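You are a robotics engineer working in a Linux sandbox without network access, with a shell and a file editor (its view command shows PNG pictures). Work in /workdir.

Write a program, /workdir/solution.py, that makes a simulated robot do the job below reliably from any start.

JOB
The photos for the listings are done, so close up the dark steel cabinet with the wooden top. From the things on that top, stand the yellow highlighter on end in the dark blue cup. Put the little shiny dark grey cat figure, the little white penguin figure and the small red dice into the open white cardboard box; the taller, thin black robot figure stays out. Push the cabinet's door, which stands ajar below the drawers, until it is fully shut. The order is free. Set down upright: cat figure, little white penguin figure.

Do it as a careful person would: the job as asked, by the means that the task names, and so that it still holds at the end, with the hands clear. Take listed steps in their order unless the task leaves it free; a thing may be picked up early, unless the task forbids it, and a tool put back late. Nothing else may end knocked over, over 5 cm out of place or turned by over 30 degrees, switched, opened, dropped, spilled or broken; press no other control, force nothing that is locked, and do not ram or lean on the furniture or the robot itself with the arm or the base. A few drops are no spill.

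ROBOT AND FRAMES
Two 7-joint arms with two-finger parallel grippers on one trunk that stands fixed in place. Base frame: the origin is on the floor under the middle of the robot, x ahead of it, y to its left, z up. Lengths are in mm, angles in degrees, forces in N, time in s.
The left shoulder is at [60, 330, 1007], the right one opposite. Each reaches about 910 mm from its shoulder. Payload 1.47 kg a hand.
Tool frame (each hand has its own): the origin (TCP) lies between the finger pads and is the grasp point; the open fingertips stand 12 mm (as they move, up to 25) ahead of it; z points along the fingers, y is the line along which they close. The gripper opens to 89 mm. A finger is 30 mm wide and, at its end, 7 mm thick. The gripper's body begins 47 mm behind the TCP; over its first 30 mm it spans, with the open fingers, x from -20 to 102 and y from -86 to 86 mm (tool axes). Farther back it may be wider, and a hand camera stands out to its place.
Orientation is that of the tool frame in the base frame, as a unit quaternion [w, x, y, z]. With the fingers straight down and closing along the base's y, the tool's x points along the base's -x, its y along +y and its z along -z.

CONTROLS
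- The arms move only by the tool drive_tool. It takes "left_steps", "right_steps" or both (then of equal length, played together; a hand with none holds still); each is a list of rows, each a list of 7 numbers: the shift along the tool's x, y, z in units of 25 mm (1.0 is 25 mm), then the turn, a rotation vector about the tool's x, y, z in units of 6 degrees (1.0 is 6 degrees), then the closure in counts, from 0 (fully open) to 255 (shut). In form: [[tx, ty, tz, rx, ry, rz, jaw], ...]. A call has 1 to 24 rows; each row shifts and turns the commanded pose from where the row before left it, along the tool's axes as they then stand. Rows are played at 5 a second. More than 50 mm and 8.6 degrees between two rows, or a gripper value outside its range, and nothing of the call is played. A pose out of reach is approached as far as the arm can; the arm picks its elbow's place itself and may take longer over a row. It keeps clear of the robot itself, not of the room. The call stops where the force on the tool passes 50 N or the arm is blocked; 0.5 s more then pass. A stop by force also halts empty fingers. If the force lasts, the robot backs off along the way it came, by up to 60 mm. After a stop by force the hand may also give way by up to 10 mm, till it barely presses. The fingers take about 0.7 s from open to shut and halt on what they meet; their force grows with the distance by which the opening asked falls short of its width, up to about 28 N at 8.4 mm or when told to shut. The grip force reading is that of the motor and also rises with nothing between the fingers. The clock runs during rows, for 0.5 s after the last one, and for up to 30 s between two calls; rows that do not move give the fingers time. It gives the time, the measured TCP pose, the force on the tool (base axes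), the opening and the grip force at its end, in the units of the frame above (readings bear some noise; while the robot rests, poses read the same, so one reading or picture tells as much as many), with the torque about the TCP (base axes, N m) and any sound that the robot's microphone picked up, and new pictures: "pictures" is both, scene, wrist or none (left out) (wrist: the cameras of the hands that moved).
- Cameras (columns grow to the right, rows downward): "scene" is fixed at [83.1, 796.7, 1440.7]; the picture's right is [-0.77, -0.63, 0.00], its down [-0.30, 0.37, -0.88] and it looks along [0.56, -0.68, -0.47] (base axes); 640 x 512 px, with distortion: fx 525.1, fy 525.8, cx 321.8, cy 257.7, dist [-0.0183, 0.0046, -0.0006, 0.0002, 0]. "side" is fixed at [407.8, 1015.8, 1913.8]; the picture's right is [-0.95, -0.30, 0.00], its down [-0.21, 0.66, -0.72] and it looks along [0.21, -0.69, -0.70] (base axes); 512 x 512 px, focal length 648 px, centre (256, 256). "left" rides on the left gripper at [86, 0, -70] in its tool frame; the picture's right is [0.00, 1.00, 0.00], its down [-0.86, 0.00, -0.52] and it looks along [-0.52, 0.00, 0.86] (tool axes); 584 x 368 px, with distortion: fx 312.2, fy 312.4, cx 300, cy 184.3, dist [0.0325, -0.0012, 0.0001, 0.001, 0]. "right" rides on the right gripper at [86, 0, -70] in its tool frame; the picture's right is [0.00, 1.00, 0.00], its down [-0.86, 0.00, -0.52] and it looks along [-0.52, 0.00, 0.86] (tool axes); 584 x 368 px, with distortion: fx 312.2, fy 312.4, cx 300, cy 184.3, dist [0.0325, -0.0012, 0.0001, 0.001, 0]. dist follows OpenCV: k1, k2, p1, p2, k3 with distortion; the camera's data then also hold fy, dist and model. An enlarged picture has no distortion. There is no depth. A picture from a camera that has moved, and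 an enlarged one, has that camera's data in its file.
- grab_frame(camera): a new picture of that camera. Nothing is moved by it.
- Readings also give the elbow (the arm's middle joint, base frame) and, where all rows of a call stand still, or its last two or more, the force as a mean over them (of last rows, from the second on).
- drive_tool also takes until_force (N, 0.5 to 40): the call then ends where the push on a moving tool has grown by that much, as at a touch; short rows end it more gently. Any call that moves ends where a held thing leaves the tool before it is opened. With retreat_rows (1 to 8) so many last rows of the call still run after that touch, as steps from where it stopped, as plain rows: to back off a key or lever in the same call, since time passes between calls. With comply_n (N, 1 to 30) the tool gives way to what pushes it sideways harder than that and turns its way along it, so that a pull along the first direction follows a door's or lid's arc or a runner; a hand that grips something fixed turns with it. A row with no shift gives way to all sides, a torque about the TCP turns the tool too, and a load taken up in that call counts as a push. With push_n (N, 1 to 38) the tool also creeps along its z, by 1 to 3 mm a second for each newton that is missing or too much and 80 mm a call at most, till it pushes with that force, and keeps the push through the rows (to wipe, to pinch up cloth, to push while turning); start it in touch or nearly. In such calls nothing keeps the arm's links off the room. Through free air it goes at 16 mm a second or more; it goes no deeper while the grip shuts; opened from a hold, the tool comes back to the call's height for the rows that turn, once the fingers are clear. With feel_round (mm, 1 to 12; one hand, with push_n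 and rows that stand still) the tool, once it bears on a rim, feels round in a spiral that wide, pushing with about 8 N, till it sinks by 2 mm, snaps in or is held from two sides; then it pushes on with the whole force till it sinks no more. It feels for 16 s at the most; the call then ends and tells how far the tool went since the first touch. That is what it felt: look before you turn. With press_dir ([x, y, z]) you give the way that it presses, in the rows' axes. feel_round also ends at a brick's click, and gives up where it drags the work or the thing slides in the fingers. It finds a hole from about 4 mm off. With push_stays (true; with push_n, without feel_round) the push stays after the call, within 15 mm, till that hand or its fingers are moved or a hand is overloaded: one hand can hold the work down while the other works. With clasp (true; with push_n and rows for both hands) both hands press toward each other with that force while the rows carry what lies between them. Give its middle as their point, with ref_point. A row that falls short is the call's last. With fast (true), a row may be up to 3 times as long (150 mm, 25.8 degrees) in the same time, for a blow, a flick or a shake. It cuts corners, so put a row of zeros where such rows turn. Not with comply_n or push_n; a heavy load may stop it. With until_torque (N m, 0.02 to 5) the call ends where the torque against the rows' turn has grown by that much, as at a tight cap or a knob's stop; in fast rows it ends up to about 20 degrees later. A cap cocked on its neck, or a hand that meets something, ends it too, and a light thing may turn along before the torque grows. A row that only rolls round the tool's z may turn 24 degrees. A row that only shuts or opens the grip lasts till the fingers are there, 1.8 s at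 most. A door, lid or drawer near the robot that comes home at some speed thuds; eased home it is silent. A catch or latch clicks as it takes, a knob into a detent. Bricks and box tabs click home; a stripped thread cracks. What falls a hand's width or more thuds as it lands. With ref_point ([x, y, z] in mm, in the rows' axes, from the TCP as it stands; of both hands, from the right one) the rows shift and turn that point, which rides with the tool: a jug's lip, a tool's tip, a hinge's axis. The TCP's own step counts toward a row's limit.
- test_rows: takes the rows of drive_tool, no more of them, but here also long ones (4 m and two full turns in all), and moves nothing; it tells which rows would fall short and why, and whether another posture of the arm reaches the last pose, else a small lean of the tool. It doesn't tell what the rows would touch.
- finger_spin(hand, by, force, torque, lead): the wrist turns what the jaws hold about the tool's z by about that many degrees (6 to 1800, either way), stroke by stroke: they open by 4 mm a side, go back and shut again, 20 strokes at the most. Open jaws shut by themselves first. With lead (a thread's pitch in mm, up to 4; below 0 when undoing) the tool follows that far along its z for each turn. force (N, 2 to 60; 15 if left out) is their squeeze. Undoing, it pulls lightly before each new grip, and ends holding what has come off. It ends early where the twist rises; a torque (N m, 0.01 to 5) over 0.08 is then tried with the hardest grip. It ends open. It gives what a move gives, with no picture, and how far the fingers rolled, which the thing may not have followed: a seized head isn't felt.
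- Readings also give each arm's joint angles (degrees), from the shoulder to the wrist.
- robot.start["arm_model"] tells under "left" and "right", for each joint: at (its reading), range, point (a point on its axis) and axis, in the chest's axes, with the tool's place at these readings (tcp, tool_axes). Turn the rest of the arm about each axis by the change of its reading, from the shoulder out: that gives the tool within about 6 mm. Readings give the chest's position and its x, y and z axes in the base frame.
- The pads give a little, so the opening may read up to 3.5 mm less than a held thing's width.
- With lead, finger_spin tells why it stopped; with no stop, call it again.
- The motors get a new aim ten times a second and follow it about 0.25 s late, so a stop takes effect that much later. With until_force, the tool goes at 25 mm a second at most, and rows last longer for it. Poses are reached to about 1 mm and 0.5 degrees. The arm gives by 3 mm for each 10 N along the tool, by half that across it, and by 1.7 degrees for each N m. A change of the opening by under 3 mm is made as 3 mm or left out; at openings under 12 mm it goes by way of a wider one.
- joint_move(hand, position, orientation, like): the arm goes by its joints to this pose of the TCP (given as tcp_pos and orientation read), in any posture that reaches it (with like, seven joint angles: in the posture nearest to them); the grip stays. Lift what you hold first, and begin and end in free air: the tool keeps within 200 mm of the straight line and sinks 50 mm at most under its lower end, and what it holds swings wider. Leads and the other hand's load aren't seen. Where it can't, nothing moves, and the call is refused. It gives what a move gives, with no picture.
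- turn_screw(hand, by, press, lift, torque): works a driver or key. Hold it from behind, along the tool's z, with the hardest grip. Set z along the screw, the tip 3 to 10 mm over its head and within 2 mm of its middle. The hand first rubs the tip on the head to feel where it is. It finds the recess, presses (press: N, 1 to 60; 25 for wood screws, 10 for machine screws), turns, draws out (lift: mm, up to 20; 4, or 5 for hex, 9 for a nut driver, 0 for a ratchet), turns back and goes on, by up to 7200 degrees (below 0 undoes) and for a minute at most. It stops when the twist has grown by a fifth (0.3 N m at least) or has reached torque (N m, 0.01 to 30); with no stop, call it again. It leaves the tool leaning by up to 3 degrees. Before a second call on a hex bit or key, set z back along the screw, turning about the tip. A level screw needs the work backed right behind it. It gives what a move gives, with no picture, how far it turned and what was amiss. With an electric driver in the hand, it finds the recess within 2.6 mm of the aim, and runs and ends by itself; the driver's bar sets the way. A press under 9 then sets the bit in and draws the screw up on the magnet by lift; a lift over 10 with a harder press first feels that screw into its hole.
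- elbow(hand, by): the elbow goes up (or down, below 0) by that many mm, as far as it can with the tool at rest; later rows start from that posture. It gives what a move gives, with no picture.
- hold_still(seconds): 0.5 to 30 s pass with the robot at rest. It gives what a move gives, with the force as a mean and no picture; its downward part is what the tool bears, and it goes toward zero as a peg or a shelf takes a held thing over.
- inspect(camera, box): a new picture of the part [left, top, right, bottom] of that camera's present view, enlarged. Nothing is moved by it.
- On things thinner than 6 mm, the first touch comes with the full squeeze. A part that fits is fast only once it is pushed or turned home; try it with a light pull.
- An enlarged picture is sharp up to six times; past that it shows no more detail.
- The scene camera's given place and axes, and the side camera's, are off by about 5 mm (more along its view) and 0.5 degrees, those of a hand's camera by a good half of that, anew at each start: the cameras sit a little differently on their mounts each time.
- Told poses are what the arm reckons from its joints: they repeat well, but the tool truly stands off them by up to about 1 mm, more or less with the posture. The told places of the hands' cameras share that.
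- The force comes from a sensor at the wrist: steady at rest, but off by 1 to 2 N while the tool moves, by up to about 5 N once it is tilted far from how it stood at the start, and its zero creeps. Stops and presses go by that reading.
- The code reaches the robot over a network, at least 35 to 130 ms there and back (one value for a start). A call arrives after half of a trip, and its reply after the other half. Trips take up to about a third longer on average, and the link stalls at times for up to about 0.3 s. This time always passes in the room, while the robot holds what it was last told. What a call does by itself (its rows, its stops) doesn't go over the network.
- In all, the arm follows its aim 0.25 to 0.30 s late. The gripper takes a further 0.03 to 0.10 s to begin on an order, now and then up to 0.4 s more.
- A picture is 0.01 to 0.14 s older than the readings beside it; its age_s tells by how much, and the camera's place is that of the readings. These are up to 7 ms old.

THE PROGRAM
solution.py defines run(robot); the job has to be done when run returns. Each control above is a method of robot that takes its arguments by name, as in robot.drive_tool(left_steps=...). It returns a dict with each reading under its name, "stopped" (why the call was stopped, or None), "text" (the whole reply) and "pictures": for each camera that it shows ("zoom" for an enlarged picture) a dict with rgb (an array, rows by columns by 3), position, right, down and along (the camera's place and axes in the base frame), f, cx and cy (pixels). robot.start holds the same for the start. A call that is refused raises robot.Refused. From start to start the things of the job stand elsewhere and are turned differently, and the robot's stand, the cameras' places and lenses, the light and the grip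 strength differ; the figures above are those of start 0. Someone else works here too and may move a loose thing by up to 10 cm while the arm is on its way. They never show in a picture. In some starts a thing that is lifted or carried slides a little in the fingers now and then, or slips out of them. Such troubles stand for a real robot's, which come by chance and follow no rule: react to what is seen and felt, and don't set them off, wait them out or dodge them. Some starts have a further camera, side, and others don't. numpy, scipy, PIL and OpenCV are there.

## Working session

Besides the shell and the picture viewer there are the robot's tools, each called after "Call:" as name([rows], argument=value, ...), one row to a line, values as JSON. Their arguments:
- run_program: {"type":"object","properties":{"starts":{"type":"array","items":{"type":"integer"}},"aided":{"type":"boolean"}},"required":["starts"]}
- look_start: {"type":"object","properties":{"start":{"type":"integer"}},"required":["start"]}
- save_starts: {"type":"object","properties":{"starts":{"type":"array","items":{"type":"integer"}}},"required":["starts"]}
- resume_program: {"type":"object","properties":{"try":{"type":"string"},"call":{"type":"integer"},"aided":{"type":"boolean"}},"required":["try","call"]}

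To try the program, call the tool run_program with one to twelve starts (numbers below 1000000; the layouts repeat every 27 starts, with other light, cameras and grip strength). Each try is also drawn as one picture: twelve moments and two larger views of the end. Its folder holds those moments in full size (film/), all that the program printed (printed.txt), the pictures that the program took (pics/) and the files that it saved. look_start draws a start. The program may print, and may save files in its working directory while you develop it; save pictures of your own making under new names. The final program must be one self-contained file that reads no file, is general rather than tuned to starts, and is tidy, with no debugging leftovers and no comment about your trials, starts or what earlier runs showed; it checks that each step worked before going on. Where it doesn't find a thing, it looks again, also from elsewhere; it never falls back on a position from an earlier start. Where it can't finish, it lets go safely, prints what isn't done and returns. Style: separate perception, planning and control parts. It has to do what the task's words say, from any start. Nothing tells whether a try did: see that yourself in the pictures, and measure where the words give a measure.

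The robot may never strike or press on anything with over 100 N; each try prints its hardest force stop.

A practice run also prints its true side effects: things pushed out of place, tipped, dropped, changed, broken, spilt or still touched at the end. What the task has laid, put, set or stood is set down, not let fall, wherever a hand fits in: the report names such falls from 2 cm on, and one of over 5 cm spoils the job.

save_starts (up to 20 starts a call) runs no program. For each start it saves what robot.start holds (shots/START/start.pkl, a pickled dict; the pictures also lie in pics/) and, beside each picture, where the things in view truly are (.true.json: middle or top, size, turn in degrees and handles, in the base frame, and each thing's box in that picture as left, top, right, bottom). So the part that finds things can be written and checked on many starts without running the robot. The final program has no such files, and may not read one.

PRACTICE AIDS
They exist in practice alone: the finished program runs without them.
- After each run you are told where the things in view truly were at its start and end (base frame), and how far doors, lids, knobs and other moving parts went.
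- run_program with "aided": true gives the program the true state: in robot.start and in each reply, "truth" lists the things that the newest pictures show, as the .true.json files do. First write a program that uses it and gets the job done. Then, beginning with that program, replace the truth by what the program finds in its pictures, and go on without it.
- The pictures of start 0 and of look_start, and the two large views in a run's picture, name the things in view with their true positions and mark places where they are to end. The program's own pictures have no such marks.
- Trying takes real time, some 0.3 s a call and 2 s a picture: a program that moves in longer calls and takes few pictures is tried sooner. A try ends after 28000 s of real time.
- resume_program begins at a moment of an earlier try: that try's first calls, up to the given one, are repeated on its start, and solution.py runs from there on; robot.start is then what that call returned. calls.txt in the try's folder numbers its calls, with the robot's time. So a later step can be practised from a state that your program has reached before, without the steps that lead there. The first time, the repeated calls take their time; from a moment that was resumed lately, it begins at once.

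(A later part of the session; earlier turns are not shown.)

```bash
cd /workdir && cat src/26_finding.py src/28_eyes.py
```

```text
# ---- Fitting the models to the evidence.

# A pose, the evidence summed over its outlines, the mean evidence there, how light the body is beside the wood,
# and how much of its outline the best view shows, and shows filled.
Fit = namedtuple("Fit", "pose score match light shown filled")


class Search:
    """The evidence that some views hold for one body: pairs of a view and its maps for the body's tints."""

    def __init__(self, looks, witnesses):
        self.looks, self.tint, self.witnesses = looks, next(iter(looks)), witnesses
        self.points = np.concatenate([part for parts in looks.values() for part in parts])

    def outlines(self, pose):
        for tint, parts in self.looks.items():
            parts = [apply(pose, part) for part in parts]
            for view, maps in self.witnesses:
                yield view, maps[tint], *view.outline(parts)

    def score(self, pose):
        return sum(float((evidence[window] * mask).sum()) for _, evidence, window, mask in self.outlines(pose))

    def judge(self, pose):
        weight = sum(float((np.abs(evidence[window]) * mask).sum()) for _, evidence, window, mask in self.outlines(pose))
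        shown, filled, lights = 0.0, 0.0, [[0.0]]
        for view, evidence, window, mask in islice(self.outlines(pose), len(self.witnesses)):
            pixels = view.project(apply(pose, np.concatenate(self.looks[self.tint]))).astype(np.float32)
            whole = max(mask.sum(), 1, 0.8 * cv2.contourArea(cv2.convexHull(pixels)) if len(pixels) else np.inf)
            inside = evidence[window] * mask
            shown, filled = max(shown, np.sum(np.abs(inside) > 0.3) / whole), max(filled, np.sum(inside > 0.3) / whole)
            lights.append(view.light[window][inside > 0.3])
        score = self.score(pose)
        return Fit(pose, score, score / max(weight, 1), np.percentile(np.concatenate(lights), 70), shown, filled)

    def refine(self, pose, step, trust=0.01):
        """Shift and turn the body on its floor till it fits best, trying steps of about `step` mm first.

        With more trust in the given pose, it takes clearer evidence to move it.
        """
        centre, lever = apply(pose, self.points.mean(0)), np.ptp(self.points, axis=0).max() / 2
        drag = trust * lever * sum((view.focus[0] / norm(view.position - centre)) ** 2 for view, _ in self.witnesses)

        def changed(change):
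            return moved(turn("z", np.degrees(change[2] / lever)) @ moved(pose, -centre), centre + (*change[:2], 0))

        def cost(change):
            return drag * norm(change) - self.score(changed(change))

        change = np.zeros(3)
        for size in (step, -step / 3):
            simplex = change + np.r_[np.zeros((1, 3)), size * np.eye(3)]
            change = minimize(cost, change, method="Nelder-Mead",
                              options=dict(initial_simplex=simplex, xatol=0.3, fatol=np.inf)).x
        return self.judge(changed(change))

    def seeds(self, width, height, count=3):
        """Spots at that height behind the densest patches of evidence."""
        spots = []
        for view, maps in self.witnesses:
            size = max(3, int(0.7 * width * view.scale))
            density = cv2.blur(maps[self.tint], (size, size))
            for _ in range(count):
                _, peak, _, pixel = cv2.minMaxLoc(cv2.GaussianBlur(density, (0, 0), 2))
                if peak < 0.05:
                    break
                cv2.circle(density, pixel, 2 * size + 4, -1, -1)
                spot = view.point_at(pixel, height)
                if all(norm(spot - other) > width for other in spots):
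                    spots.append(spot)
        return spots

    def best_near(self, poses, step, tries=2):
        """The best fit that grows out of the most promising of the poses."""
        promising = sorted(poses, key=self.score, reverse=True)[:tries]
        return max((self.refine(pose, step) for pose in promising), key=lambda fit: fit.score)


def find_cabinet(views, guess=None):
    """The cabinet's frame, from its wooden top."""
    search = Search({"wood": [np.r_[SURFACE, FRONT_EDGE]]}, [(view, {"wood": view.tints["wood"] * view.clear}) for view in views])
    if guess is not None:
        return search.refine(guess, 8)
    poses = [shift(x, y) @ turn("z", yaw) @ shift(*-SURFACE.mean(0)[:2])
             for x, y, _ in search.seeds(150, TOP, 2) for yaw in range(-60, 91, 15)]
    return search.best_near(poses, 64, 4) if poses else None


def open_ground(view, world, name, boxed):
    """Pixels that can tell about the thing: those with a known background and nothing else in them."""
    if boxed:
        ground = view.cover(world.things[BOX], [BOX_RIM], -6)
    else:
        ground = view.cover(world.cabinet, [SURFACE], -5)
        if name in (BOX, CUP):
            ground |= view.cover(world.cabinet, [SURFACE[SURFACE[:, 0] > TOP_BACK - 60], WALL], -5)
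        ground &= ~view.cover(world.cabinet, WIRING, 6)
    for other, pose in world.things.items():
        if other != name and not (boxed and other == BOX):
            ground &= ~view.cover(pose, [part for parts in LOOKS[other].values() for part in parts], 4)
    return ground & view.clear


def search_for(name, views, world, boxed=False):
    witnesses = []
    for view in views:
        ground = open_ground(view, world, name, boxed)
        tints = dict(view.tints)
        if boxed or name in FIGURES:
            rough = view.roughness(ground)
            tints["speck"] = rough if boxed else np.clip(tints["speck"] + 0.6 * (1 + rough), -1, 1)
        witnesses.append((view, {tint: tints[tint] * ground for tint in LOOKS[name]}))
    return Search(LOOKS[name], witnesses)


def resting_fit(search, name, spot, floor):
    """The best fit near the spot. A figure counts as lying only where that fits clearly better."""
    x, y, _ = spot
    step, fits = 25 if name in (BOX, CUP) else 6, []
    if name != PEN:
        turns = {BOX: range(0, 180, 20), DICE: (0, 30, 60), ROBOT_FIGURE: (0, 60, 120)}.get(name, (0,))
        fits.append(search.best_near([shift(x, y, floor) @ turn("z", yaw) for yaw in turns], step))
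    if name == PEN or name in FIGURES:
        slid = shift(z=-12 * (name == PEN))
        fits.append(search.best_near([lying_pose(name, x, y, yaw, floor) @ slid for yaw in range(0, 360, 30)], step, 4))
    return max(fits, key=lambda fit: fit.score * (1.15 if is_upright(fit.pose) else 1))


def sightings(name, views, world, boxed=False):
    """Convincing fits of the thing on the top or in the box, apart from each other, the best first."""
    search, floor = search_for(name, views, world, boxed), TOP + BOX_FLOOR * boxed
    width, height = {BOX: (100, 45), CUP: (60, 105), ROBOT_FIGURE: (20, 45), PEN: (15, 8), DICE: (18, 10)}.get(name, (18, 18))
    fits = [resting_fit(search, name, spot, floor) for spot in search.seeds(width, floor + height)]
    found = []
    for fit in sorted(fits, key=lambda fit: -fit.score):
        here = middle(name, fit.pose)
        if (fit.filled > 0.45 and fit.match > 0.1 and world.on_top(here) and (name != ROBOT_FIGURE or fit.light < -0.5)
                and all(norm(here - middle(name, other.pose)) > 22 for other in found)):
            found.append(fit)
    return found


def find_things(names, views, world, boxed=False):
    """Enter those of the named things in the world that the views show, the large and telling ones first."""
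    for name in (CUP, BOX, PEN, DICE, ROBOT_FIGURE):
        for fit in sightings(name, views, world, boxed)[:1] if name in names else ():
            world.things[name] = fit.pose
    figures = {name: sightings(name, views, world, boxed)[:2] for name in FIGURES if name in names}
    choices = []
    for fits in product(*([None, *found] for found in figures.values())):
        chosen = {name: fit for name, fit in zip(figures, fits) if fit}
        spots = [middle(name, fit.pose) for name, fit in chosen.items()]
        if len(spots) < 2 or norm(spots[0] - spots[1]) > 16:
            worth = sum(np.log(fit.score) - ((fit.light - FIGURE_LIGHT[name]) / 0.4) ** 2 for name, fit in chosen.items())
            choices.append((len(chosen), worth, chosen))
    world.things.update({name: fit.pose for name, fit in max(choices, key=lambda choice: choice[:2])[2].items()})


def find_door_angle(views, cabinet):
    """The angle at which the views show the lit top edge of the door standing out, or None."""
    angles = np.arange(6, 61, 0.5)
    angle, across, along = grid(angles, np.linspace(-14, DOOR_THICKNESS + 14, 13), np.linspace(200, DOOR_WIDTH - 10, 40))
    points = (cabinet @ turn("z", -angle) @ shift(across, -along, DOOR_TOP))[:, :3, 3]
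    total = np.zeros(len(angles))
    for view in views:
        if len(pixels := view.project(points)) == len(points):
            pixels = pixels.astype(np.float32).reshape(-1, 40, 2)
            light = cv2.remap(np.where(view.clear, view.light, np.nan), pixels, None, cv2.INTER_LINEAR,
                              borderValue=np.nan).reshape(len(angles), 13, 40)
            strip, sides = light[:, 5:8].mean(1), (light[:, :3].mean(1), light[:, -3:].mean(1))
            contrasts = [np.nan_to_num(np.tanh((strip - side) / 0.15)).mean(1) for side in sides]
            total += sum(contrasts)
    return angles[total.argmax()] if total.max() > 0.8 else None


# ---- Keeping the world up to date.

FINGER_REACH, FINGER_DISTANCE = 20, 116.0  # pixels that the fingers may be off, and their distance from the camera


def finger_votes(view, tool):
    """How well the outline of the shut fingers fits the picture, for each shift of it by up to FINGER_REACH pixels."""
    mask = view.cover(tool, SHUT_FINGERS).astype(np.float32)
    top, left, right, reach = rows.min() - 8, columns.min() - 8, columns.max() + 8, FINGER_REACH
    edges = (cv2.GaussianBlur(mask, (0, 0), 2) - cv2.GaussianBlur(mask, (0, 0), 0.8))[top:top + 60, left:right]
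    grey = np.log(view.rgb.mean(2) + 20)[top - reach:top + 60 + reach, left - reach:right + reach]
    return cv2.matchTemplate(grey, edges, cv2.TM_CCOEFF)


class Eyes:
    """Takes the pictures. Whenever a hand's jaws are shut, it learns how that hand's camera really sits."""

    def __init__(self, rig):
        self.rig, self.votes = rig, {}

    def view(self, camera, picture=None):
        view = View(picture or self.rig.picture(camera))
        if camera in HANDS and self.rig.opening(camera) < 1:
            self.votes[camera] = self.votes.get(camera, 0) + finger_votes(view, self.rig.pose(camera))
        if camera in self.votes:
            pixels = np.array(cv2.minMaxLoc(self.votes[camera])[3]) - FINGER_REACH
            view.position -= (pixels / view.focus * FINGER_DISTANCE) @ view.axes[:2]
        view.hide(self.rig.body())
        return view

    def fixed_views(self):
        return [self.view(camera) for camera in self.rig.cameras if camera not in HANDS]


def world_from(views, postures):
    """The world with its cabinet and door but no things yet, or None if the cabinet does not show."""
    fit = find_cabinet(views)
    if fit is None or fit.match < 0.3:
        return None
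    world = World(fit.pose, postures)
    world.door_angle = find_door_angle(views, fit.pose) or 0.0
    return world


def things_on_top(views, world):
    """All things found anew. The cup and the box keep their contents unless they have moved."""
    seen, inside = world.with_things({}), {container: world.contents(container) for container in (CUP, BOX)}
    find_things([name for name in LOOKS if name not in inside[CUP] + inside[BOX]], views, seen)
    for container, contents in inside.items():
        if contents and container in seen.things and displacement(container, world.things[container], seen.things[container]) < 10:
            seen.things.update({name: world.things[name] for name in (container, *contents)})
    return seen.things


def tracked(name, views, world):
    """The thing's pose as close views show it, or None if it is gone. It stays as it was if they cannot tell."""
    is_container = name in (BOX, CUP)
    search = search_for(name, views, world, name in world.contents(BOX))
    fit = search.refine(world.things[name], 4, 0.1 if is_container else 0.3)
    if fit.shown < 0.25:
        return world.things[name]
    return fit.pose if fit.match > (0.6 if is_container else -0.2) else None


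def check_box(views, world):
    """Bring the box's contents up to date, and look in it for the things that are missing."""
    for name in world.contents(BOX):
        search, believed = search_for(name, views, world, boxed=True), world.things.pop(name)
        fit = resting_fit(search, name, middle(name, believed), TOP + BOX_FLOOR)
        if fit.shown < 0.25 or fit.match > -0.1:
            unchanged = fit.shown < 0.25 or displacement(name, believed, fit.pose) < 6
            world.things[name] = believed if unchanged else fit.pose
    find_things([name for name in world.missing() if name in GOALS], views, world, boxed=True)


def shows_pen_in_cup(view, world):
    mouth = view.cover(world.things[CUP], [CUP_RIM], -4) & view.clear
    scale = view.focus[0] / norm(world.things[CUP][:3, 3] + CUP_HEIGHT / 2 * UP - view.position)
    return np.sum(mouth & (view.tints["yellow"] > 0.3)) > 40 * scale ** 2
```

```bash
cd /workdir && cat src/30_planning.py src/32_paths.py
```

```text
# ======================================================================================
# PLANNING
# ======================================================================================

# ---- Kinematics, for whole batches of postures at once.

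def link_frames(hand, q):
    """Axes and origin (x, y, z, o) of each link for postures q of shape (n, 7)."""
    x, y, z = (np.tile(axis, (len(q), 1)) for axis in np.eye(3))
    origin, frames = np.tile(SHOULDER[hand], (len(q), 1)), []
    cosines, sines = np.cos(q.T)[..., None], np.sin(q.T)[..., None]
    for (twist, length, offset), c, s in zip(CHAIN, cosines, sines):
        if twist:
            y, z = twist * z, -twist * y
        origin = origin + length * x + offset * z
        x, y = c * x + s * y, c * y - s * x
        frames.append((x, y, z, origin))
    return np.array(frames).transpose(2, 0, 3, 1)


def tool_poses(frames):
    poses = np.tile(np.eye(4), (len(frames), 1, 1))
    poses[:, :3] = frames[:, 6]
    return moved(poses, FLANGE_TO_TCP * poses[:, :3, 2])


def tool_at(hand, q):
    return tool_poses(link_frames(hand, q[None]))[0]


def arm_centres(hand, frames):
    """Centres (3, n, m) of the links' spheres."""
    owner, spheres = ARMS[hand]
    return np.einsum("nmij,mj->inm", frames[:, owner], np.c_[spheres[:, :3], np.ones(len(owner))]).astype(np.float32)


def arm_spheres(hand, q, gripper):
    """The spheres of an arm in one posture, with those given in its tool's frame."""
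    centres = arm_centres(hand, link_frames(hand, q[None]))[:, 0].T
    return np.r_[np.c_[centres, ARMS[hand][1][:, 3]], placed(tool_at(hand, q), gripper)]


def solve_postures(hand, targets, q, rounds=30):
    """Least joint motion from q to the target poses, as the arm's own controller does it.

    Returns the postures and which of them reach their target inside the joint limits.
    """
    q, lever = q.copy(), 250.0
    todo, reached = np.arange(len(q)), np.zeros(len(q), bool)
    for _ in range(rounds):
        frames = link_frames(hand, q[todo])
        poses = tool_poses(frames)
        twist = Rotation.from_matrix(targets[todo, :3, :3] @ poses[:, :3, :3].transpose(0, 2, 1)).as_rotvec()
        error = np.c_[(targets[todo, :3, 3] - poses[:, :3, 3]) / lever, twist]
        reached[todo] = norm(error) < 5e-4
        keep = ~reached[todo]
        todo, frames, poses, error = todo[keep], frames[keep], poses[keep], error[keep]
        if not len(todo):
            break
        axes, arms = frames[..., 2], (poses[:, None, :3, 3] - frames[..., 3]) / lever
        columns = np.concatenate([np.cross(axes, arms), axes], -1)
        damping = (1e-5 + 0.02 * norm(error) ** 2)[:, None, None] * np.eye(6)
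        step = (columns @ np.linalg.solve(columns.transpose(0, 2, 1) @ columns + damping, error[..., None]))[..., 0]
        q[todo] += step / np.maximum(1, np.abs(step).max(1, keepdims=True) / 0.4)
        q[todo, 3] = np.minimum(q[todo, 3], JOINT_HIGH[3] + 0.05)
    return q, reached & within_limits(q)


def within_limits(q):
    return np.all((q > JOINT_LOW) & (q < JOINT_HIGH), -1)


def wrapped(angles):
    return (angles + np.pi) % (2 * np.pi) - np.pi


def fresh_postures(hand, targets, swivel):
    """Elbow-up postures for the targets, the elbow swung sideways by about `swivel` degrees."""
    wrist = targets[:, :3, 3] - 247 * targets[:, :3, 2] - SHOULDER[hand]
    q = np.tile(np.radians([0, 0, swivel, 70, 0, 50, 0.0]), (len(targets), 1))
    q[:, 0] = np.arctan2(wrist[:, 1], wrist[:, 0]) - 0.8 * np.radians(swivel)
    q[:, 1] = np.radians(15) - np.arctan2(wrist[:, 2] - 100, norm(wrist[:, :2]))
    poses = tool_poses(link_frames(hand, q))
    relative = poses[:, :3, :3].transpose(0, 2, 1) @ targets[:, :3, :3]
    q[:, 6] = np.arctan2(relative[:, 1, 0] - relative[:, 0, 1], relative[:, 0, 0] + relative[:, 1, 1])
    q, _ = solve_postures(hand, targets, q)
    twisted = np.cos(q[:, 2]) < -0.2
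    q[twisted, :3] = q[twisted, :3] * (1, -1, 1) + (np.pi, 0, np.pi)
    return solve_postures(hand, targets, wrapped(q), 1)


def wrist_distance(hand, targets):
    """Least distance of the wrist from the shoulder at these tool poses."""
    hub = targets[:, :3, 3] - 247 * targets[:, :3, 2] - SHOULDER[hand]
    along = np.sum(hub * targets[:, :3, 2], 1)
    return np.hypot(along, np.sqrt(np.maximum(norm(hub) ** 2 - along ** 2, 0)) - 76)


def blend(start, end, fractions):
    """Poses on the straight way from start to end."""
    fractions = np.asarray(fractions)[:, None]
    twist = Rotation.from_matrix(start[:3, :3].T @ end[:3, :3]).as_rotvec()
    poses = shift(*(start[:3, 3] + fractions * (end[:3, 3] - start[:3, 3])).T)
    poses[:, :3, :3] = start[:3, :3] @ Rotation.from_rotvec(fractions * twist).as_matrix()
    return poses


def pose_gap(a, b):
    """Distance and angle (degrees) between two poses."""
    return norm(a[:3, 3] - b[:3, 3]), np.degrees(Rotation.from_matrix(a[:3, :3].T @ b[:3, :3]).magnitude())


# ---- Obstacles: functions that give the distance of points (3, ...) from them.

def in_frame(frame, points):
    """Coordinates of points in an upright frame."""
    (c, s), (ox, oy, oz) = frame[:2, 0].tolist(), frame[:3, 3].tolist()
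    x, y = points[0] - ox, points[1] - oy
    return c * x + s * y, c * y - s * x, points[2] - oz


def block(frame, low, high):
    def distance(points):
        return np.sqrt(sum(np.maximum(np.abs(v - (a + b) / 2) - (b - a) / 2, 0) ** 2
                           for v, a, b in zip(in_frame(frame, points), low, high)))
    return distance


def box_walls(frame):
    def distance(points):
        x, y, z = in_frame(frame, points)
        x, y = np.abs(x) - (BOX_HALF[0] - BOX_WALL / 2), np.abs(y) - (BOX_HALF[1] - BOX_WALL / 2)
        aside = np.hypot(np.maximum(x, 0), np.maximum(y, 0)) - np.minimum(np.maximum(x, y), 0)
        return np.hypot(np.maximum(aside - BOX_WALL / 2, 0), np.maximum(z - BOX_HEIGHT, 0))
    return distance


def cup_wall(frame):
    def distance(points):
        x, y, z = in_frame(frame, points)
        radius = CUP_FOOT_RADIUS + (CUP_RIM_RADIUS - CUP_FOOT_RADIUS) * np.minimum(z / CUP_HEIGHT, 1) - CUP_WALL / 2
        return np.hypot(np.maximum(np.abs(np.hypot(x, y) - radius) - CUP_WALL / 2, 0), np.maximum(z - CUP_HEIGHT, 0))
    return distance


def balls(spheres):
    spheres = spheres.tolist()

    def distance(points):
        nearest = np.inf
        for x, y, z, r in spheres:
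            nearest = np.minimum(nearest, np.sqrt((points[0] - x) ** 2 + (points[1] - y) ** 2 + (points[2] - z) ** 2) - r)
        return nearest
    return distance


def door_blocks(cabinet, angle):
    frame = cabinet @ turn("z", -angle)
    return [block(frame, (0, -DOOR_WIDTH, DOOR_BOTTOM), (DOOR_THICKNESS, 0, DOOR_TOP)),
            block(frame, (-40, -600, 310), (0, -570, 480))]


def carried(poses, spheres):
    """Centres (3, n, m) of spheres that ride with each of the poses."""
    centres = poses[:, :3, :3].astype(np.float32) @ spheres[:, :3].T.astype(np.float32)
    return (centres + poses[:, :3, 3:].astype(np.float32)).transpose(1, 0, 2)


def least_gap(obstacles, centres, radii):
    gap = np.full(centres.shape[1], 1e3)
    for obstacle in obstacles:
        gap = np.minimum(gap, (obstacle(centres) - radii.astype(np.float32)).min(1))
    return gap


def gripper_gap(poses, opening, obstacles, enough=14.0):
    """Clearance of the gripper, exact where it is under `enough`."""
    hull, fine = hull_spheres(opening), gripper_spheres(opening)
    centres, gap = carried(poses, hull), np.full(len(poses), enough)
    for obstacle in obstacles:
        near = np.flatnonzero((least_gap([obstacle], centres, hull[:, 3]) < gap) & (gap > 0))
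        for part in np.array_split(near, len(near) // 1000 + 1):
            gap[part] = np.minimum(gap[part], least_gap([obstacle], carried(poses[part], fine), fine[:, 3]))
    return gap


def shortfall(value, wanted, least):
    """Cost that grows from 0 at `wanted` to 1 at `least`, and is infinite beyond it."""
    lack = np.maximum((wanted - value) / (wanted - least), 0)
    return np.where(lack > 1, np.inf, lack ** 2)


class Space:
    """The room as one arm has to mind it."""

    def __init__(self, world, hand, without=(), door=True):
        self.hand, self.cabinet = hand, world.cabinet
        other = other_hand(hand)
        self.partner = balls(arm_spheres(other, world.postures[other], hull_spheres(FULL_OPENING)) + (0, 0, 0, 20))
        self.stand = [block(np.eye(4), *corners) for corners in STAND]
        self.carcass = block(world.cabinet, *CARCASS)
        self.obstacles = [block(world.cabinet, *corners) for corners in FIXTURES]
        cord = np.concatenate([beads((*a, TOP + 4), (*b, TOP + 4), 7, 25) for a, b in zip(CORD, CORD[1:])])
        self.obstacles.append(balls(placed(world.cabinet, cord)))
        if door:
            self.obstacles += door_blocks(world.cabinet, world.door_angle)
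        if not world.things:
            self.obstacles.append(block(world.cabinet, *UNSEEN_CLUTTER))
        for name, pose in world.things.items():
            if name not in without:
                self.obstacles.append(box_walls(pose) if name == BOX else cup_wall(pose) if name == CUP
                                      else balls(placed(pose, SHAPES[name].spheres)))

    def arm_gap(self, q):
        """Clearance of the arm from the room, the other arm and itself."""
        frames, (owner, spheres) = link_frames(self.hand, q), ARMS[self.hand]
        centres, radii, hull = arm_centres(self.hand, frames), spheres[:, 3], hull_spheres(60)
        hand = carried(tool_poses(frames), hull)
        free = owner > 0
        gap = least_gap(self.obstacles + self.stand + [self.carcass, self.partner], centres[..., free], radii[free])
        gap = np.minimum(gap, least_gap(self.stand + [self.partner], hand, hull[:, 3]))
        for inner, outer, outer_radii, slack in ((owner < 3, hand, hull[:, 3], 0),
                                                 (owner < 2, centres[..., owner > 3], radii[owner > 3], 5),
                                                 (owner == 4, hand[..., :-3], hull[:-3, 3], 10)):
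            apart = np.sqrt(np.sum((centres[..., inner, None] - outer[:, :, None]) ** 2, 0))
            gap = np.minimum(gap, (apart - radii[inner, None] - outer_radii).min((1, 2)) + slack)
        return gap

    def travel_gap(self, q, opening, load=None):
        """Clearance of the whole arm, with what it holds (spheres in the tool's frame)."""
        poses, obstacles = tool_poses(link_frames(self.hand, q)), self.obstacles + [self.carcass]
        gap = np.minimum(self.arm_gap(q), gripper_gap(poses, opening, obstacles, 30.0))
        if load is not None:
            centres = carried(poses, load)
            gap = np.minimum(gap, least_gap(obstacles + [self.partner], centres, load[:, 3]))
        return gap

    def postures(self, *stages):
        """Postures that follow each row of tool poses through the stages. Returns cost, first and last posture."""
        count = len(stages[0])
        cost, first, last = np.full(count, np.inf), np.zeros((count, 7)), np.zeros((count, 7))
        for swivel in (0, 35, -35, 70, -70):
            todo = np.flatnonzero(cost > 0.3 + abs(swivel) / 100)
            if not len(todo):
                break
            start, ok = fresh_postures(self.hand, stages[0][todo], swivel)
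            todo, start = todo[ok], start[ok]
            q, worst = start, np.zeros(len(todo))
            for stage in stages if len(todo) else ():
                q, ok = solve_postures(self.hand, stage[todo], q, 12)
                margin = np.degrees(np.minimum(q - JOINT_LOW, JOINT_HIGH - q)[:, [0, 1, 2, 4, 5, 6]].min(1))
                here = 2 * shortfall(self.arm_gap(q), 35, 10) + shortfall(margin, 20, 3)
                worst = np.maximum(worst, np.where(ok, here, np.inf))
            worst += abs(swivel) / 200
            better = worst < cost[todo]
            cost[todo[better]], first[todo[better]], last[todo[better]] = worst[better], start[better], q[better]
        return cost, first, last


# ---- Free paths in joint space.

JOINT_SWEEP = np.array([700, 700, 500, 500, 250, 280, 110.0])  # mm that a radian of each joint may move the hand


def between(a, b, step=12.0):
    return np.linspace(a, b, int(norm((b - a) * JOINT_SWEEP) / step) + 2)


def free_path(space, start, goal, opening, load=None):
    """Postures whose straight connections lead from start to goal with room to spare, or None.

    A load is kept low over the top, so that it would not fall far.
    """
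    ends = np.array([start, goal])
    end_gaps = space.travel_gap(ends, opening, load)
    end_spots = apply(np.linalg.inv(space.cabinet), tool_poses(link_frames(space.hand, ends))[:, :3, 3])

    def is_free(q, room, headroom):
        from_ends = norm((q[:, None] - ends) * JOINT_SWEEP)
        needed = np.minimum(room, (np.minimum(end_gaps, room) - 1.5 + 0.04 * from_ends).min(1))
        free = space.travel_gap(q, opening, load) > needed
        if load is not None:
            spots = apply(np.linalg.inv(space.cabinet), tool_poses(link_frames(space.hand, q))[:, :3, 3])
            free &= (spots[:, 0] > min(end_spots[:, 0].min() - 8, 50)) & (spots[:, 2] < end_spots[:, 2].max() + headroom)
        return free

    random = np.random.default_rng(0)
    for room, headroom in ((22, 60), (14, 120), (9, 300)):
        def leg_is_free(a, b):
            q = between(a, b)
            return is_free(q[::6], room, headroom).all() and is_free(q, room, headroom).all()

        if leg_is_free(start, goal):
            return [start, goal]
        stops = np.concatenate([raised_postures(space.hand, start, goal), tucked_postures(space.hand, start, goal),
                                scattered_postures(random, start, goal)])
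        stops = stops[is_free(stops, room + 4, headroom)]
        path = shortest_route(np.r_[ends, stops], leg_is_free)
        if path is not None:
            return straightened(path, leg_is_free)
    return None


def raised_postures(hand, start, goal):
    """Stops above and around the straight way of the tool."""
    fractions, dx, dy, dz = grid(np.linspace(0, 1, 5), (-60, 0, 60), (-60, 0, 60), (0, 45, 110))
    targets = moved(blend(tool_at(hand, start), tool_at(hand, goal), fractions), np.c_[dx, dy, dz])
    q, ok = solve_postures(hand, targets, start + fractions[:, None] * (goal - start))
    return q[ok]


def tucked_postures(hand, start, goal):
    """Stops with the arm partly or wholly folded up over its shoulder."""
    along, folded, swung = grid(np.linspace(0, 1, 9), np.linspace(0, 1, 6), np.radians([-20, 0, 20]))
    q = start + along[:, None] * (goal - start)
    q[:, 1:6] += folded[:, None] * (PARKED[hand] - q)[:, 1:6]
    q[:, 0] += swung
    return q[within_limits(q)]


def scattered_postures(random, start, goal, count=500):
    spread = random.uniform(0.05, 0.7, (count, 1)) * random.normal(size=(count, 7))
    q = start + random.uniform(0, 1, (count, 1)) * (goal - start) + spread
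    return q[within_limits(q)]


def shortest_route(stops, leg_is_free, most_checks=250):
    """Shortest way from stop 0 to stop 1; legs are only checked once they lie on it."""
    length = norm((stops[:, None] - stops) * JOINT_SWEEP)
    cost, checked = length + length ** 2 / 150 + 20, set()
    while len(checked) < most_checks:
        _, before = dijkstra(np.where(np.isfinite(cost), cost, 0), indices=0, return_predecessors=True)
        if before[1] < 0:
            return None
        route = [1]
        while route[0]:
            route.insert(0, before[route[0]])
        for leg in zip(route, route[1:]):
            if leg not in checked:
                checked.add(leg)
                if not leg_is_free(*stops[list(leg)]):
                    cost[leg] = cost[leg[::-1]] = np.inf
                    break
        else:
            return list(stops[route])
    return None


def straightened(path, leg_is_free):
    """The path without the stops that it does not need."""
    kept = [0]
    while kept[-1] < len(path) - 1:
        kept.append(next(i for i in range(len(path) - 1, 0, -1) if i == kept[-1] + 1 or leg_is_free(path[kept[-1]], path[i])))
    return [path[i] for i in kept]
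```

```bash
cd /workdir && cat src/34_grasps.py src/36_door.py
```

```text
# ---- Grips and set-downs.

# Ways to hold a thing: the tool's pose in its frame, the height of the pinched point on its axis and a cost;
# with the opening that lets it go.
Grips = namedtuple("Grips", "tool height cost release")
# Ways to stand at a thing: its pose, the tool's poses from there up into free air, the index of the grip,
# the jaws' opening, a cost, and the arm's postures below and above.
Stances = namedtuple("Stances", "thing way grip opening cost low high")
Move = namedtuple("Move", "name hand grip takes rest cost")
WAY_STEPS = np.array([0, 0.12, 0.3, 0.6, 1])
RELAY_COST = 3.0


def select(rows, index):
    return type(rows)(*(field[index] for field in rows))


def ranked(*parts):
    """The feasible stances of all parts, the cheapest first."""
    every = Stances(*map(np.concatenate, zip(*parts)))
    return select(every, np.argsort(every.cost)[:np.isfinite(every.cost).sum()])


def grip_at(height, angle, pad_x, pad_z):
    """Tool pose in a thing's frame: the axis point at `height` lies at (pad_x, pad_z) between the pads."""
    return shift(z=height) @ leaning(angle) @ shift(-pad_x, 0, -pad_z)


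def low_pad_point(tilt, height):
    """Middle of the leaning pad at `height` above its lowest corner."""
    c, s = np.cos(np.radians(tilt)), abs(np.sin(np.radians(tilt)))
    back, front = -height * s / c, min(height * c / max(s, 1e-6), (2 * PAD_HALF_WIDTH - height * s) / c)
    ahead = (back + front) / 2
    x = -PAD_HALF_WIDTH + height * s + ahead * c
    return (x if tilt >= 0 else -x), fingertip(16) - height * c + ahead * s


def grips_for(name):
    shape, grips, tilts = SHAPES[name], [], (0, 15, 25, 34, 41, 48, 55)
    for tilt, rise in product(tilts, (0, 4.5) if name == DICE else ()):
        tool = grip_at(9.5 + rise, tilt, *low_pad_point(tilt, 8.0))
        grips.append((tool, 9.5, rise / 5 + 0.4 * (tilt / 45) ** 2))
    for tilt, (rank, height) in product(tilts, enumerate(shape.standing_holds)):
        tool = grip_at(height, tilt, -8 * min(1, tilt / 25), fingertip(16) - 8)
        grips.append((tool, height, 0.33 * rank + 0.4 * (tilt / 45) ** 2))
    for height, tilt, side in product(shape.lying_holds, (-38, -20, 0, 20, 35, 48, 60), (-90, 90)):
        tool = grip_at(height, tilt + side, *low_pad_point(tilt, shape.lying_height - 1.0))
        grips.append((tool, height, 2.0 * (name != PEN or height < PEN_CAP)))
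    return Grips(*map(np.array, zip(*grips)), shape.release_opening)


def look_alikes(name, pose):
    """Poses of a resting thing that are all the same to the jaws."""
    if name in FIGURES and is_upright(pose):
        return pose @ turn("z", np.arange(0, 360, 10))
    return pose @ turn("z", np.arange(0, 360, 90 if name == DICE else 180))


def ways_up(hand, name, things, tools, lift):
    """Tool poses that rise by `lift`; near the end of the arm's reach they swing back about the thing's foot."""
    ends = np.einsum("nij,ej->nei", things[:, :3], [(0, 0, 0, 1), (0, 0, SHAPES[name].length, 1)])
    foot = np.where(np.abs(things[:, 2:3, 2]) > 0.5, ends[np.arange(len(ends)), ends[..., 2].argmin(1)], ends.mean(1))
    outward = heading(foot - SHOULDER[hand])
    frame = shift(*foot.T) @ turn("z", outward)
    local = turn("z", -outward) @ moved(tools, -foot)
    swing = np.clip(0.25 * (wrist_distance(hand, moved(tools, lift)) - 600), 0, 25)
    return np.stack([moved(frame @ turn("y", -swing * f ** 2) @ local, f * lift) for f in WAY_STEPS], 1)


def stances(space, name, things, grip, cost, grips, opening, floor, lift, group=0, tries=24):
    """The best few stances for each grip and group, out of the thing's candidate poses with the given grips."""
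    tools, cost = things @ grips.tool[grip], cost.astype(float)
    reach, group = wrist_distance(space.hand, tools), grip + len(grips.cost) * np.broadcast_to(group, grip.shape)
    cost += 1.5 * shortfall(-reach, -590, -MOST_WRIST_DISTANCE) + shortfall(reach, 280, 170)
    keep = np.flatnonzero(np.isfinite(cost) & (tools[:, 2, 2] < -0.2))

    def narrowed(extra):
        cost[keep] += extra
        return keep[np.isfinite(cost[keep])]

    for spheres, wanted, least in ((pad_spheres(16)[::7], 0.1, 0.0), (housing_spheres(opening), 10, 4)):
        heights = tools[keep, 2, :3] @ spheres[:, :3].T + tools[keep, 2, 3:] - spheres[:, 3]
        keep = narrowed(shortfall(heights.min(1) - floor, wanted, least))
    keep = narrowed(2.5 * shortfall(gripper_gap(tools[keep], opening, space.obstacles), 12, 3))
    keep = best_of_groups(keep, cost, group, 3 * tries)
    way = ways_up(space.hand, name, things[keep], tools[keep], lift(things[keep], tools[keep]))
    gaps = gripper_gap(way.reshape(-1, 4, 4), opening, space.obstacles).reshape(-1, len(WAY_STEPS))
    total = cost[keep] - 2.5 * shortfall(gaps[:, 0], 12, 3) + 2.5 * shortfall(gaps.min(1), 12, 3)
    spheres, held = SHAPES[name].spheres, way @ np.linalg.inv(grips.tool[grip[keep]])[:, None]
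    room = least_gap(space.obstacles, carried(held.reshape(-1, 4, 4), spheres), spheres[:, 3]).reshape(gaps.shape)
    total += shortfall(room.min(1) - np.minimum(room[:, 0], 8), 0, -4)
    best = best_of_groups(np.flatnonzero(np.isfinite(total)), total, group[keep], tries)
    extra, low, high = space.postures(way[best, 0], way[best, -2], way[best, -1])
    chosen = keep[best]
    return ranked(Stances(things[chosen], way[best], grip[chosen], np.full(len(best), opening), total[best] + extra, low, high))


def best_of_groups(index, cost, group, count):
    index = index[np.lexsort((cost[index], group[index]))]
    rank = np.arange(len(index)) - np.searchsorted(group[index], group[index])
    return index[rank < count]


def straight_up(_, tools):
    """Offsets that lift the tools, drawing leaning ones back a little."""
    return 74 * (UP - 0.3 * tools[:, :3, 2] * (1, 1, 0))


def out_of_cup(things, _):
    """Offsets that draw the highlighter out with its lower end well inside the rim."""
    axis = things[:, :3, 2] * np.sign(things[:, 2:3, 2])
    return 124 * (UP + 0.4 * axis * (1, 1, 0))


def takes(world, space, name, grips):
    """Stances that pick the thing up. Jaws that close askew on a lying thing turn it about the pinched point."""
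    pose, alike = world.things[name], look_alikes(name, world.things[name])
    boxed = name in world.contents(BOX)
    opening, floor, found = SHAPES[name].take_opening - 6 * boxed, TOP + BOX_FLOOR * boxed, []
    choices = [((0,), opening)] if len(alike) > 4 else [((-24, -12, 0, 12, 24), opening), ((-56, -45, -34, 34, 45, 56), opening + 20)]
    for angles, width in choices:
        which, grip, askew = grid(np.arange(len(alike)), np.arange(len(grips.cost)), angles)
        pinched = pose[:3, 3] + grips.height[grip, None] * pose[:3, 2]
        things = shift(*pinched.T) @ turn("z", askew) @ moved(alike[which], -pinched)
        spheres = SHAPES[name].spheres
        room = least_gap(space.obstacles, carried(things, spheres), spheres[:, 3])
        cost = np.where(askew == 0, 0, (np.abs(askew) / 22) ** 1.5 + shortfall(room, 10, 2))
        found.append(stances(space, name, things, grip, cost, grips, width, floor, straight_up))
    return ranked(*found)


def fall_cost(height):
    """Cost of letting a thing go above its floor, where the hand does not fit any lower."""
    return height / 7 + 4.0 * (height > 18)


def box_puts(world, space, name, grips):
    """Stances that set the thing down in the box, a few for each part of its floor. A far box is searched more finely."""
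    box, spheres = world.things[BOX], SHAPES[name].spheres
    distance = norm(box[:3, 3] - SHOULDER[space.hand])
    step, yaws = (5, np.arange(-56, 57, 8)) if distance > 780 else (10, np.arange(-90, 91, 15))
    spots = np.c_[tuple(grid(np.arange(-60, 61, step), np.arange(-40, 41, step), [0]))]
    spot, yaw, drop = grid(np.arange(len(spots)), yaws, (0, 6, 12, 17, 26) if name == DICE else (0,))
    x, y, _ = apply(box, spots[spot]).T
    things = shift(x, y, TOP + BOX_FLOOR + drop) @ turn("z", yaw + heading(box[:3, 3] - SHOULDER[space.hand]))
    cost = fall_cost(drop) + 2 * shortfall(least_gap(space.obstacles, carried(things, spheres), spheres[:, 3]), 16, 6)
    part = np.unique(np.floor(spots / (3 * step)), axis=0, return_inverse=True)[1].ravel()
    which, grip = grid(np.flatnonzero(np.isfinite(cost)), np.arange(len(grips.cost)))
    leaning_away = turn("z", np.where(grips.tool[:, 0, 2] < -0.1, 180, 0))
    return stances(space, name, things[which] @ leaning_away[grip], grip, cost[which], grips, grips.release,
                   TOP + BOX_FLOOR, straight_up, part[spot[which]], tries=1)


def cup_puts(world, space, grips):
    """Stances that stand the highlighter in the cup, on either end."""
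    shape, wall = SHAPES[PEN], [cup_wall(np.eye(4))]
    flip, lean, foot, drop = grid((0, 1), np.arange(-24, 25, 4), np.arange(-20, 21, 4), (0, 4, 8, 12, 16, 24))
    ends = np.array([np.eye(4), shift(z=shape.length) @ turn("y", 180)])
    rim_of_cap = 8 * np.abs(np.sin(np.radians(lean))) * (1 - flip)
    inside = shift(foot, 0, CUP_FLOOR + drop + rim_of_cap) @ turn("y", lean) @ ends[flip]
    cost = fall_cost(drop) + (lean / 30) ** 2 + (foot / 25) ** 2
    cost += shortfall(least_gap(wall, carried(inside, shape.spheres), shape.spheres[:, 3]), 10, 3)
    which, grip = grid(np.flatnonzero(np.isfinite(cost)), np.arange(len(grips.cost)))
    tools = inside[which] @ grips.tool[grip]
    fit = cost[which] + 2.5 * shortfall(gripper_gap(tools, grips.release, wall), 12, 3)
    best = best_of_groups(np.flatnonzero(np.isfinite(fit)), fit, 100 * grip + lean[which], 1)
    pick, yaw = grid(best, np.arange(0, 360, 12))
    things = shift(*world.things[CUP][:3, 3]) @ turn("z", yaw) @ inside[which[pick]]
    return stances(space, PEN, things, grip[pick], cost[which[pick]], grips, grips.release, TOP + CUP_FLOOR, out_of_cup)


def goal_puts(world, space, name, grips):
    return cup_puts(world, space, grips) if name == PEN else box_puts(world, space, name, grips)


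def free_spots(world, name, count=7):
    """Roomy spots on the top, apart from each other, where a thing can be put down in between."""
    x, y = grid(np.arange(70, 260, 20), np.arange(-200, 320, 20))
    spots = apply(world.cabinet, np.c_[x, y, np.full(len(x), TOP + 20)])
    room = least_gap(Space(world, HANDS[0], without=(name,)).obstacles, spots.T[..., None], np.zeros(1))
    left, right = (norm(spots - SHOULDER[hand]) for hand in HANDS)
    score = np.minimum(room, 110) - 0.15 * np.abs(left - 600) - 0.1 * np.maximum(right - 700, 0) * (right.min() < 700)
    score[(room < SHAPES[name].length / 2 + 25) | world.is_within(BOX, spots)] = -np.inf
    chosen = []
    while len(chosen) < count and np.isfinite(score.max()):
        chosen.append(spots[score.argmax()])
        score[norm(spots - chosen[-1]) < 65] = -np.inf
    return chosen


def resting_poses(world, name, lying):
    """Poses on free spots of the top: upright ones and, if asked for, lying ones."""
    poses = []
    for x, y, _ in free_spots(world, name):
        if name != PEN:
            poses += [shift(x, y, TOP) @ turn("z", yaw) for yaw in ((0, 30, 60) if name == DICE else (0,))]
        if lying:
            poses += [lying_pose(name, x, y, direction) for direction in range(0, 360, 30)]
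    return poses


def top_puts(space, name, rests, grips):
    """Stances at the resting poses, and the index of each one's pose."""
    alike = [look_alikes(name, pose) for pose in rests]
    things, owner = np.concatenate(alike), np.repeat(np.arange(len(rests)), [len(poses) for poses in alike])
    which, grip = grid(np.arange(len(things)), np.arange(len(grips.cost)))
    found = stances(space, name, things[which], grip, np.zeros(len(grip)), grips, SHAPES[name].take_opening, TOP,
                    straight_up, owner[which], tries=2)
    index = {pose.tobytes(): i for pose, i in zip(things, owner)}
    return found, np.array([index[pose.tobytes()] for pose in found.thing], int)


def cheapest(found, grips, rows=0, row_count=1):
    """Least cost of the stances for each row and grip."""
    cost = np.full((row_count, len(grips.cost)), np.inf)
    np.minimum.at(cost, (rows, found.grip), found.cost)
    return cost


def plan_move(world, name):
    """The next pick and place on the cheapest way to the thing's goal, by way of rests on the top if need be."""
    grips = grips_for(name)
    grip_costs = np.tile(grips.cost, len(HANDS))
    spaces = [Space(world.with_idle_arm_parked(hand), hand, without=(name,)) for hand in HANDS]
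    take = [takes(world, space, name, grips) for space in spaces]
    first = np.concatenate([cheapest(found, grips)[0] for found in take]) + grip_costs
    direct = np.concatenate([cheapest(goal_puts(world, space, name, grips), grips)[0] for space in spaces])
    onward, relayed = direct, None
    rests = resting_poses(world, name, lying=not is_upright(world.things[name]))
    if rests and (first + direct).min() > first.min() + RELAY_COST + direct.min():
        puts = [top_puts(space, name, rests, grips) for space in spaces]
        at_rest = np.concatenate([cheapest(found, grips, rows, len(rests)) for found, rows in puts], 1)
        for _ in range(2):
            relayed = at_rest + RELAY_COST + (at_rest + grip_costs + onward).min(1, keepdims=True)
            onward = np.minimum(direct, relayed.min(0))
    best = (first + onward).argmin()
    if not np.isfinite(first[best] + onward[best]):
        return None
    side, grip = divmod(best, len(grips.cost))
    rest = rests[relayed[:, best].argmin()] if onward[best] < direct[best] else None
    return Move(name, HANDS[side], grips.tool[grip], select(take[side], take[side].grip == grip), rest, first[best] + onward[best])


def hindrance(name, poses, later):
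    """What it costs each of the later stances if the thing stands at each of the poses."""
    spheres, way = SHAPES[name].spheres, later.way.reshape(-1, 4, 4)
    costs = []
    for pose in poses:
        gaps = gripper_gap(way, later.opening[0], [balls(placed(pose, spheres))]).reshape(len(later.cost), -1)
        apart = norm((later.thing[:, :3, 3] - pose[:3, 3])[:, :2])
        costs.append(2.5 * shortfall(gaps.min(1), 12, 3) + 2 * shortfall(apart, 42, 29))
    return np.minimum(costs, 30)


def later_puts(world, name, count=60):
    """The best stances for a thing that goes into the box later on."""
    grips, found = grips_for(name), []
    for hand in HANDS:
        some = box_puts(world, Space(world.with_idle_arm_parked(hand), hand, without=(name,)), name, grips)
        found.append(some._replace(cost=some.cost + grips.cost[some.grip]))
    found = ranked(*found)
    spot = np.unique(np.round(found.thing[:, :2, 3] / 15), axis=0, return_inverse=True)[1].ravel()
    return select(found, np.sort(best_of_groups(np.arange(len(spot)), found.cost, spot, 2))[:count])


def plan_puts(world, move, release, rests):
    """Stances that set the held thing down, the best first: at one of the rests, or without any at its goal.

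    In the box they leave room for the things that are still to come.
    """
    space, name = Space(world, move.hand), move.name
    grips = Grips(move.grip[None], np.zeros(1), np.zeros(1), release)
    if rests:
        found, _ = top_puts(space, name, rests, grips)
        return ranked(found._replace(cost=found.cost + RELAY_COST * (found.thing[:, 2, 2] < 0.9)))
    found = goal_puts(world, space, name, grips)
    if name == PEN or not len(found.cost):
        return found
    later = [(other, later_puts(world, other)) for other in (DICE, *FIGURES) if other != name and not world.is_stowed(other)]
    later = [(other, puts) for other, puts in later if len(puts.cost)]
    future = [puts.cost + hindrance(name, found.thing, puts) for _, puts in later]
    if len(later) == 2:
        (second, second_puts), (_, third_puts) = later
        future = [future[0] + (future[1][:, None] + hindrance(second, second_puts.thing, third_puts)).min(2)]
    return ranked(found._replace(cost=found.cost + sum(cost.min(1) for cost in future)))


# ---- Pushing the door, and places to look from.

# A way to push the door: the hand, its posture high above the door, the tool's poses from there down to
# a stand-off in front of the door, and its poses with the fingertips on the door as that swings shut.
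Push = namedtuple("Push", "hand posture descent swing")
DOOR_STAND_OFF = 35.0


def door_pushes(world):
    """Ways to push the door shut with the fingertips near its top edge, the best first."""
    radius, height, tilt, steeper, yaw, roll = grid(np.arange(220, 541, 40), (572, 550), (25, 35, 45, 55, 65), (0, 15, 30, 45),
                                                    np.arange(-60, 61, 20), (0, 90, 180, 270))
    pads, housing, swing = pad_spheres(0), housing_spheres(0), []
    cost = ((500 - radius) / 300) ** 2 + (yaw / 70) ** 2 + (tilt / 60) ** 2 + steeper / 60
    cost[tilt - steeper < 10] = np.inf
    for ajar in np.linspace(1, 0, 6):
        contact = shift(0, -radius, height) @ turn("z", yaw) @ leaning(tilt - ajar * steeper) @ turn("z", roll)
        contact[:, 0, 3] -= (carried(contact, pads)[0] + pads[:, 3]).max(1)
        swing.append(world.cabinet @ turn("z", -ajar * world.door_angle) @ contact)
        if ajar in (0, 1):
            cost += shortfall(least_gap(door_blocks(np.eye(4), 0), carried(contact, housing), housing[:, 3]), 8, 3)
    outward = -DOOR_STAND_OFF * (world.cabinet @ turn("z", -world.door_angle))[:3, 0]
    descent = [moved(swing[0], outward + rise * UP) for rise in (420, 280, 180, 90, 0)]
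    stages, found = descent + swing, []
    over_door = block(world.cabinet, (-5, -1300, DOOR_TOP), CARCASS[1])
    for hand in HANDS:
        space = Space(world.with_idle_arm_parked(hand), hand, door=False)
        reach = np.array([wrist_distance(hand, stage) for stage in stages])
        total, least = cost + shortfall(-reach.max(0), -580, -635), np.full(len(cost), 35.0)
        for stage in stages[::-1]:
            keep = np.flatnonzero(np.isfinite(total) & (least > 16))
            least[keep] = np.min([least[keep], gripper_gap(stage[keep], 0, space.obstacles + space.stand, 35.0),
                                  gripper_gap(stage[keep], 0, [over_door], 35.0) + 10], 0)
        total += shortfall(least, 35, 16)
        keep = np.argsort(total)[:min(500, np.isfinite(total).sum())]
        extra, _, postures = space.postures(*(stage[keep] for stage in stages[::-1]))
        unfolding = norm((postures - PARKED[hand]) * JOINT_SWEEP) / 2500
        for i, c, q in zip(keep, total[keep] + extra + unfolding, postures):
            if np.isfinite(c):
                found.append((c, Push(hand, q, [stage[i] for stage in descent], [stage[i] for stage in swing])))
    return [push for _, push in sorted(found, key=lambda pair: pair[0])]


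def viewpoints(space, target, distance, slant, aside=0.0, raised=0.0):
    """Postures in which the hand's camera looks at the target, the best first.

    The camera is to be about `distance` away, with the target `slant` degrees from straight below it and `raised`
    degrees above the picture's middle. It faces away from the shoulder, turned by about `aside` degrees.
    """
    outward = heading(target - SHOULDER[space.hand])
    yaw, lean, scale = grid(np.arange(-100, 101, 20), np.arange(-30, 66, 10), (0.85, 1, 1.2, 1.5))
    aim = CAMERA_PLACE + distance * scale[:, None] * turn("y", raised - CAMERA_TILT)[:3, 2]
    tools = shift(*target) @ turn("z", outward + yaw) @ leaning(lean + CAMERA_TILT - raised) @ shift(*-aim.T)
    cost = ((yaw - aside) / 35) ** 2 + ((lean - slant) / 15) ** 2 + (np.log(scale) / 0.2) ** 2
    reach = wrist_distance(space.hand, tools)
    cost += shortfall(-reach, -590, -635) + shortfall(reach, 280, 190)
    keep = np.flatnonzero(np.isfinite(cost))
    cost[keep] += 2 * shortfall(gripper_gap(tools[keep], FULL_OPENING, space.obstacles + [space.carcass], 50.0), 50, 25)
    keep = np.argsort(cost)[:min(40, np.isfinite(cost).sum())]
    extra, postures, _ = space.postures(tools[keep])
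    return postures[np.argsort(cost[keep] + extra)[:np.isfinite(extra).sum()]]
```

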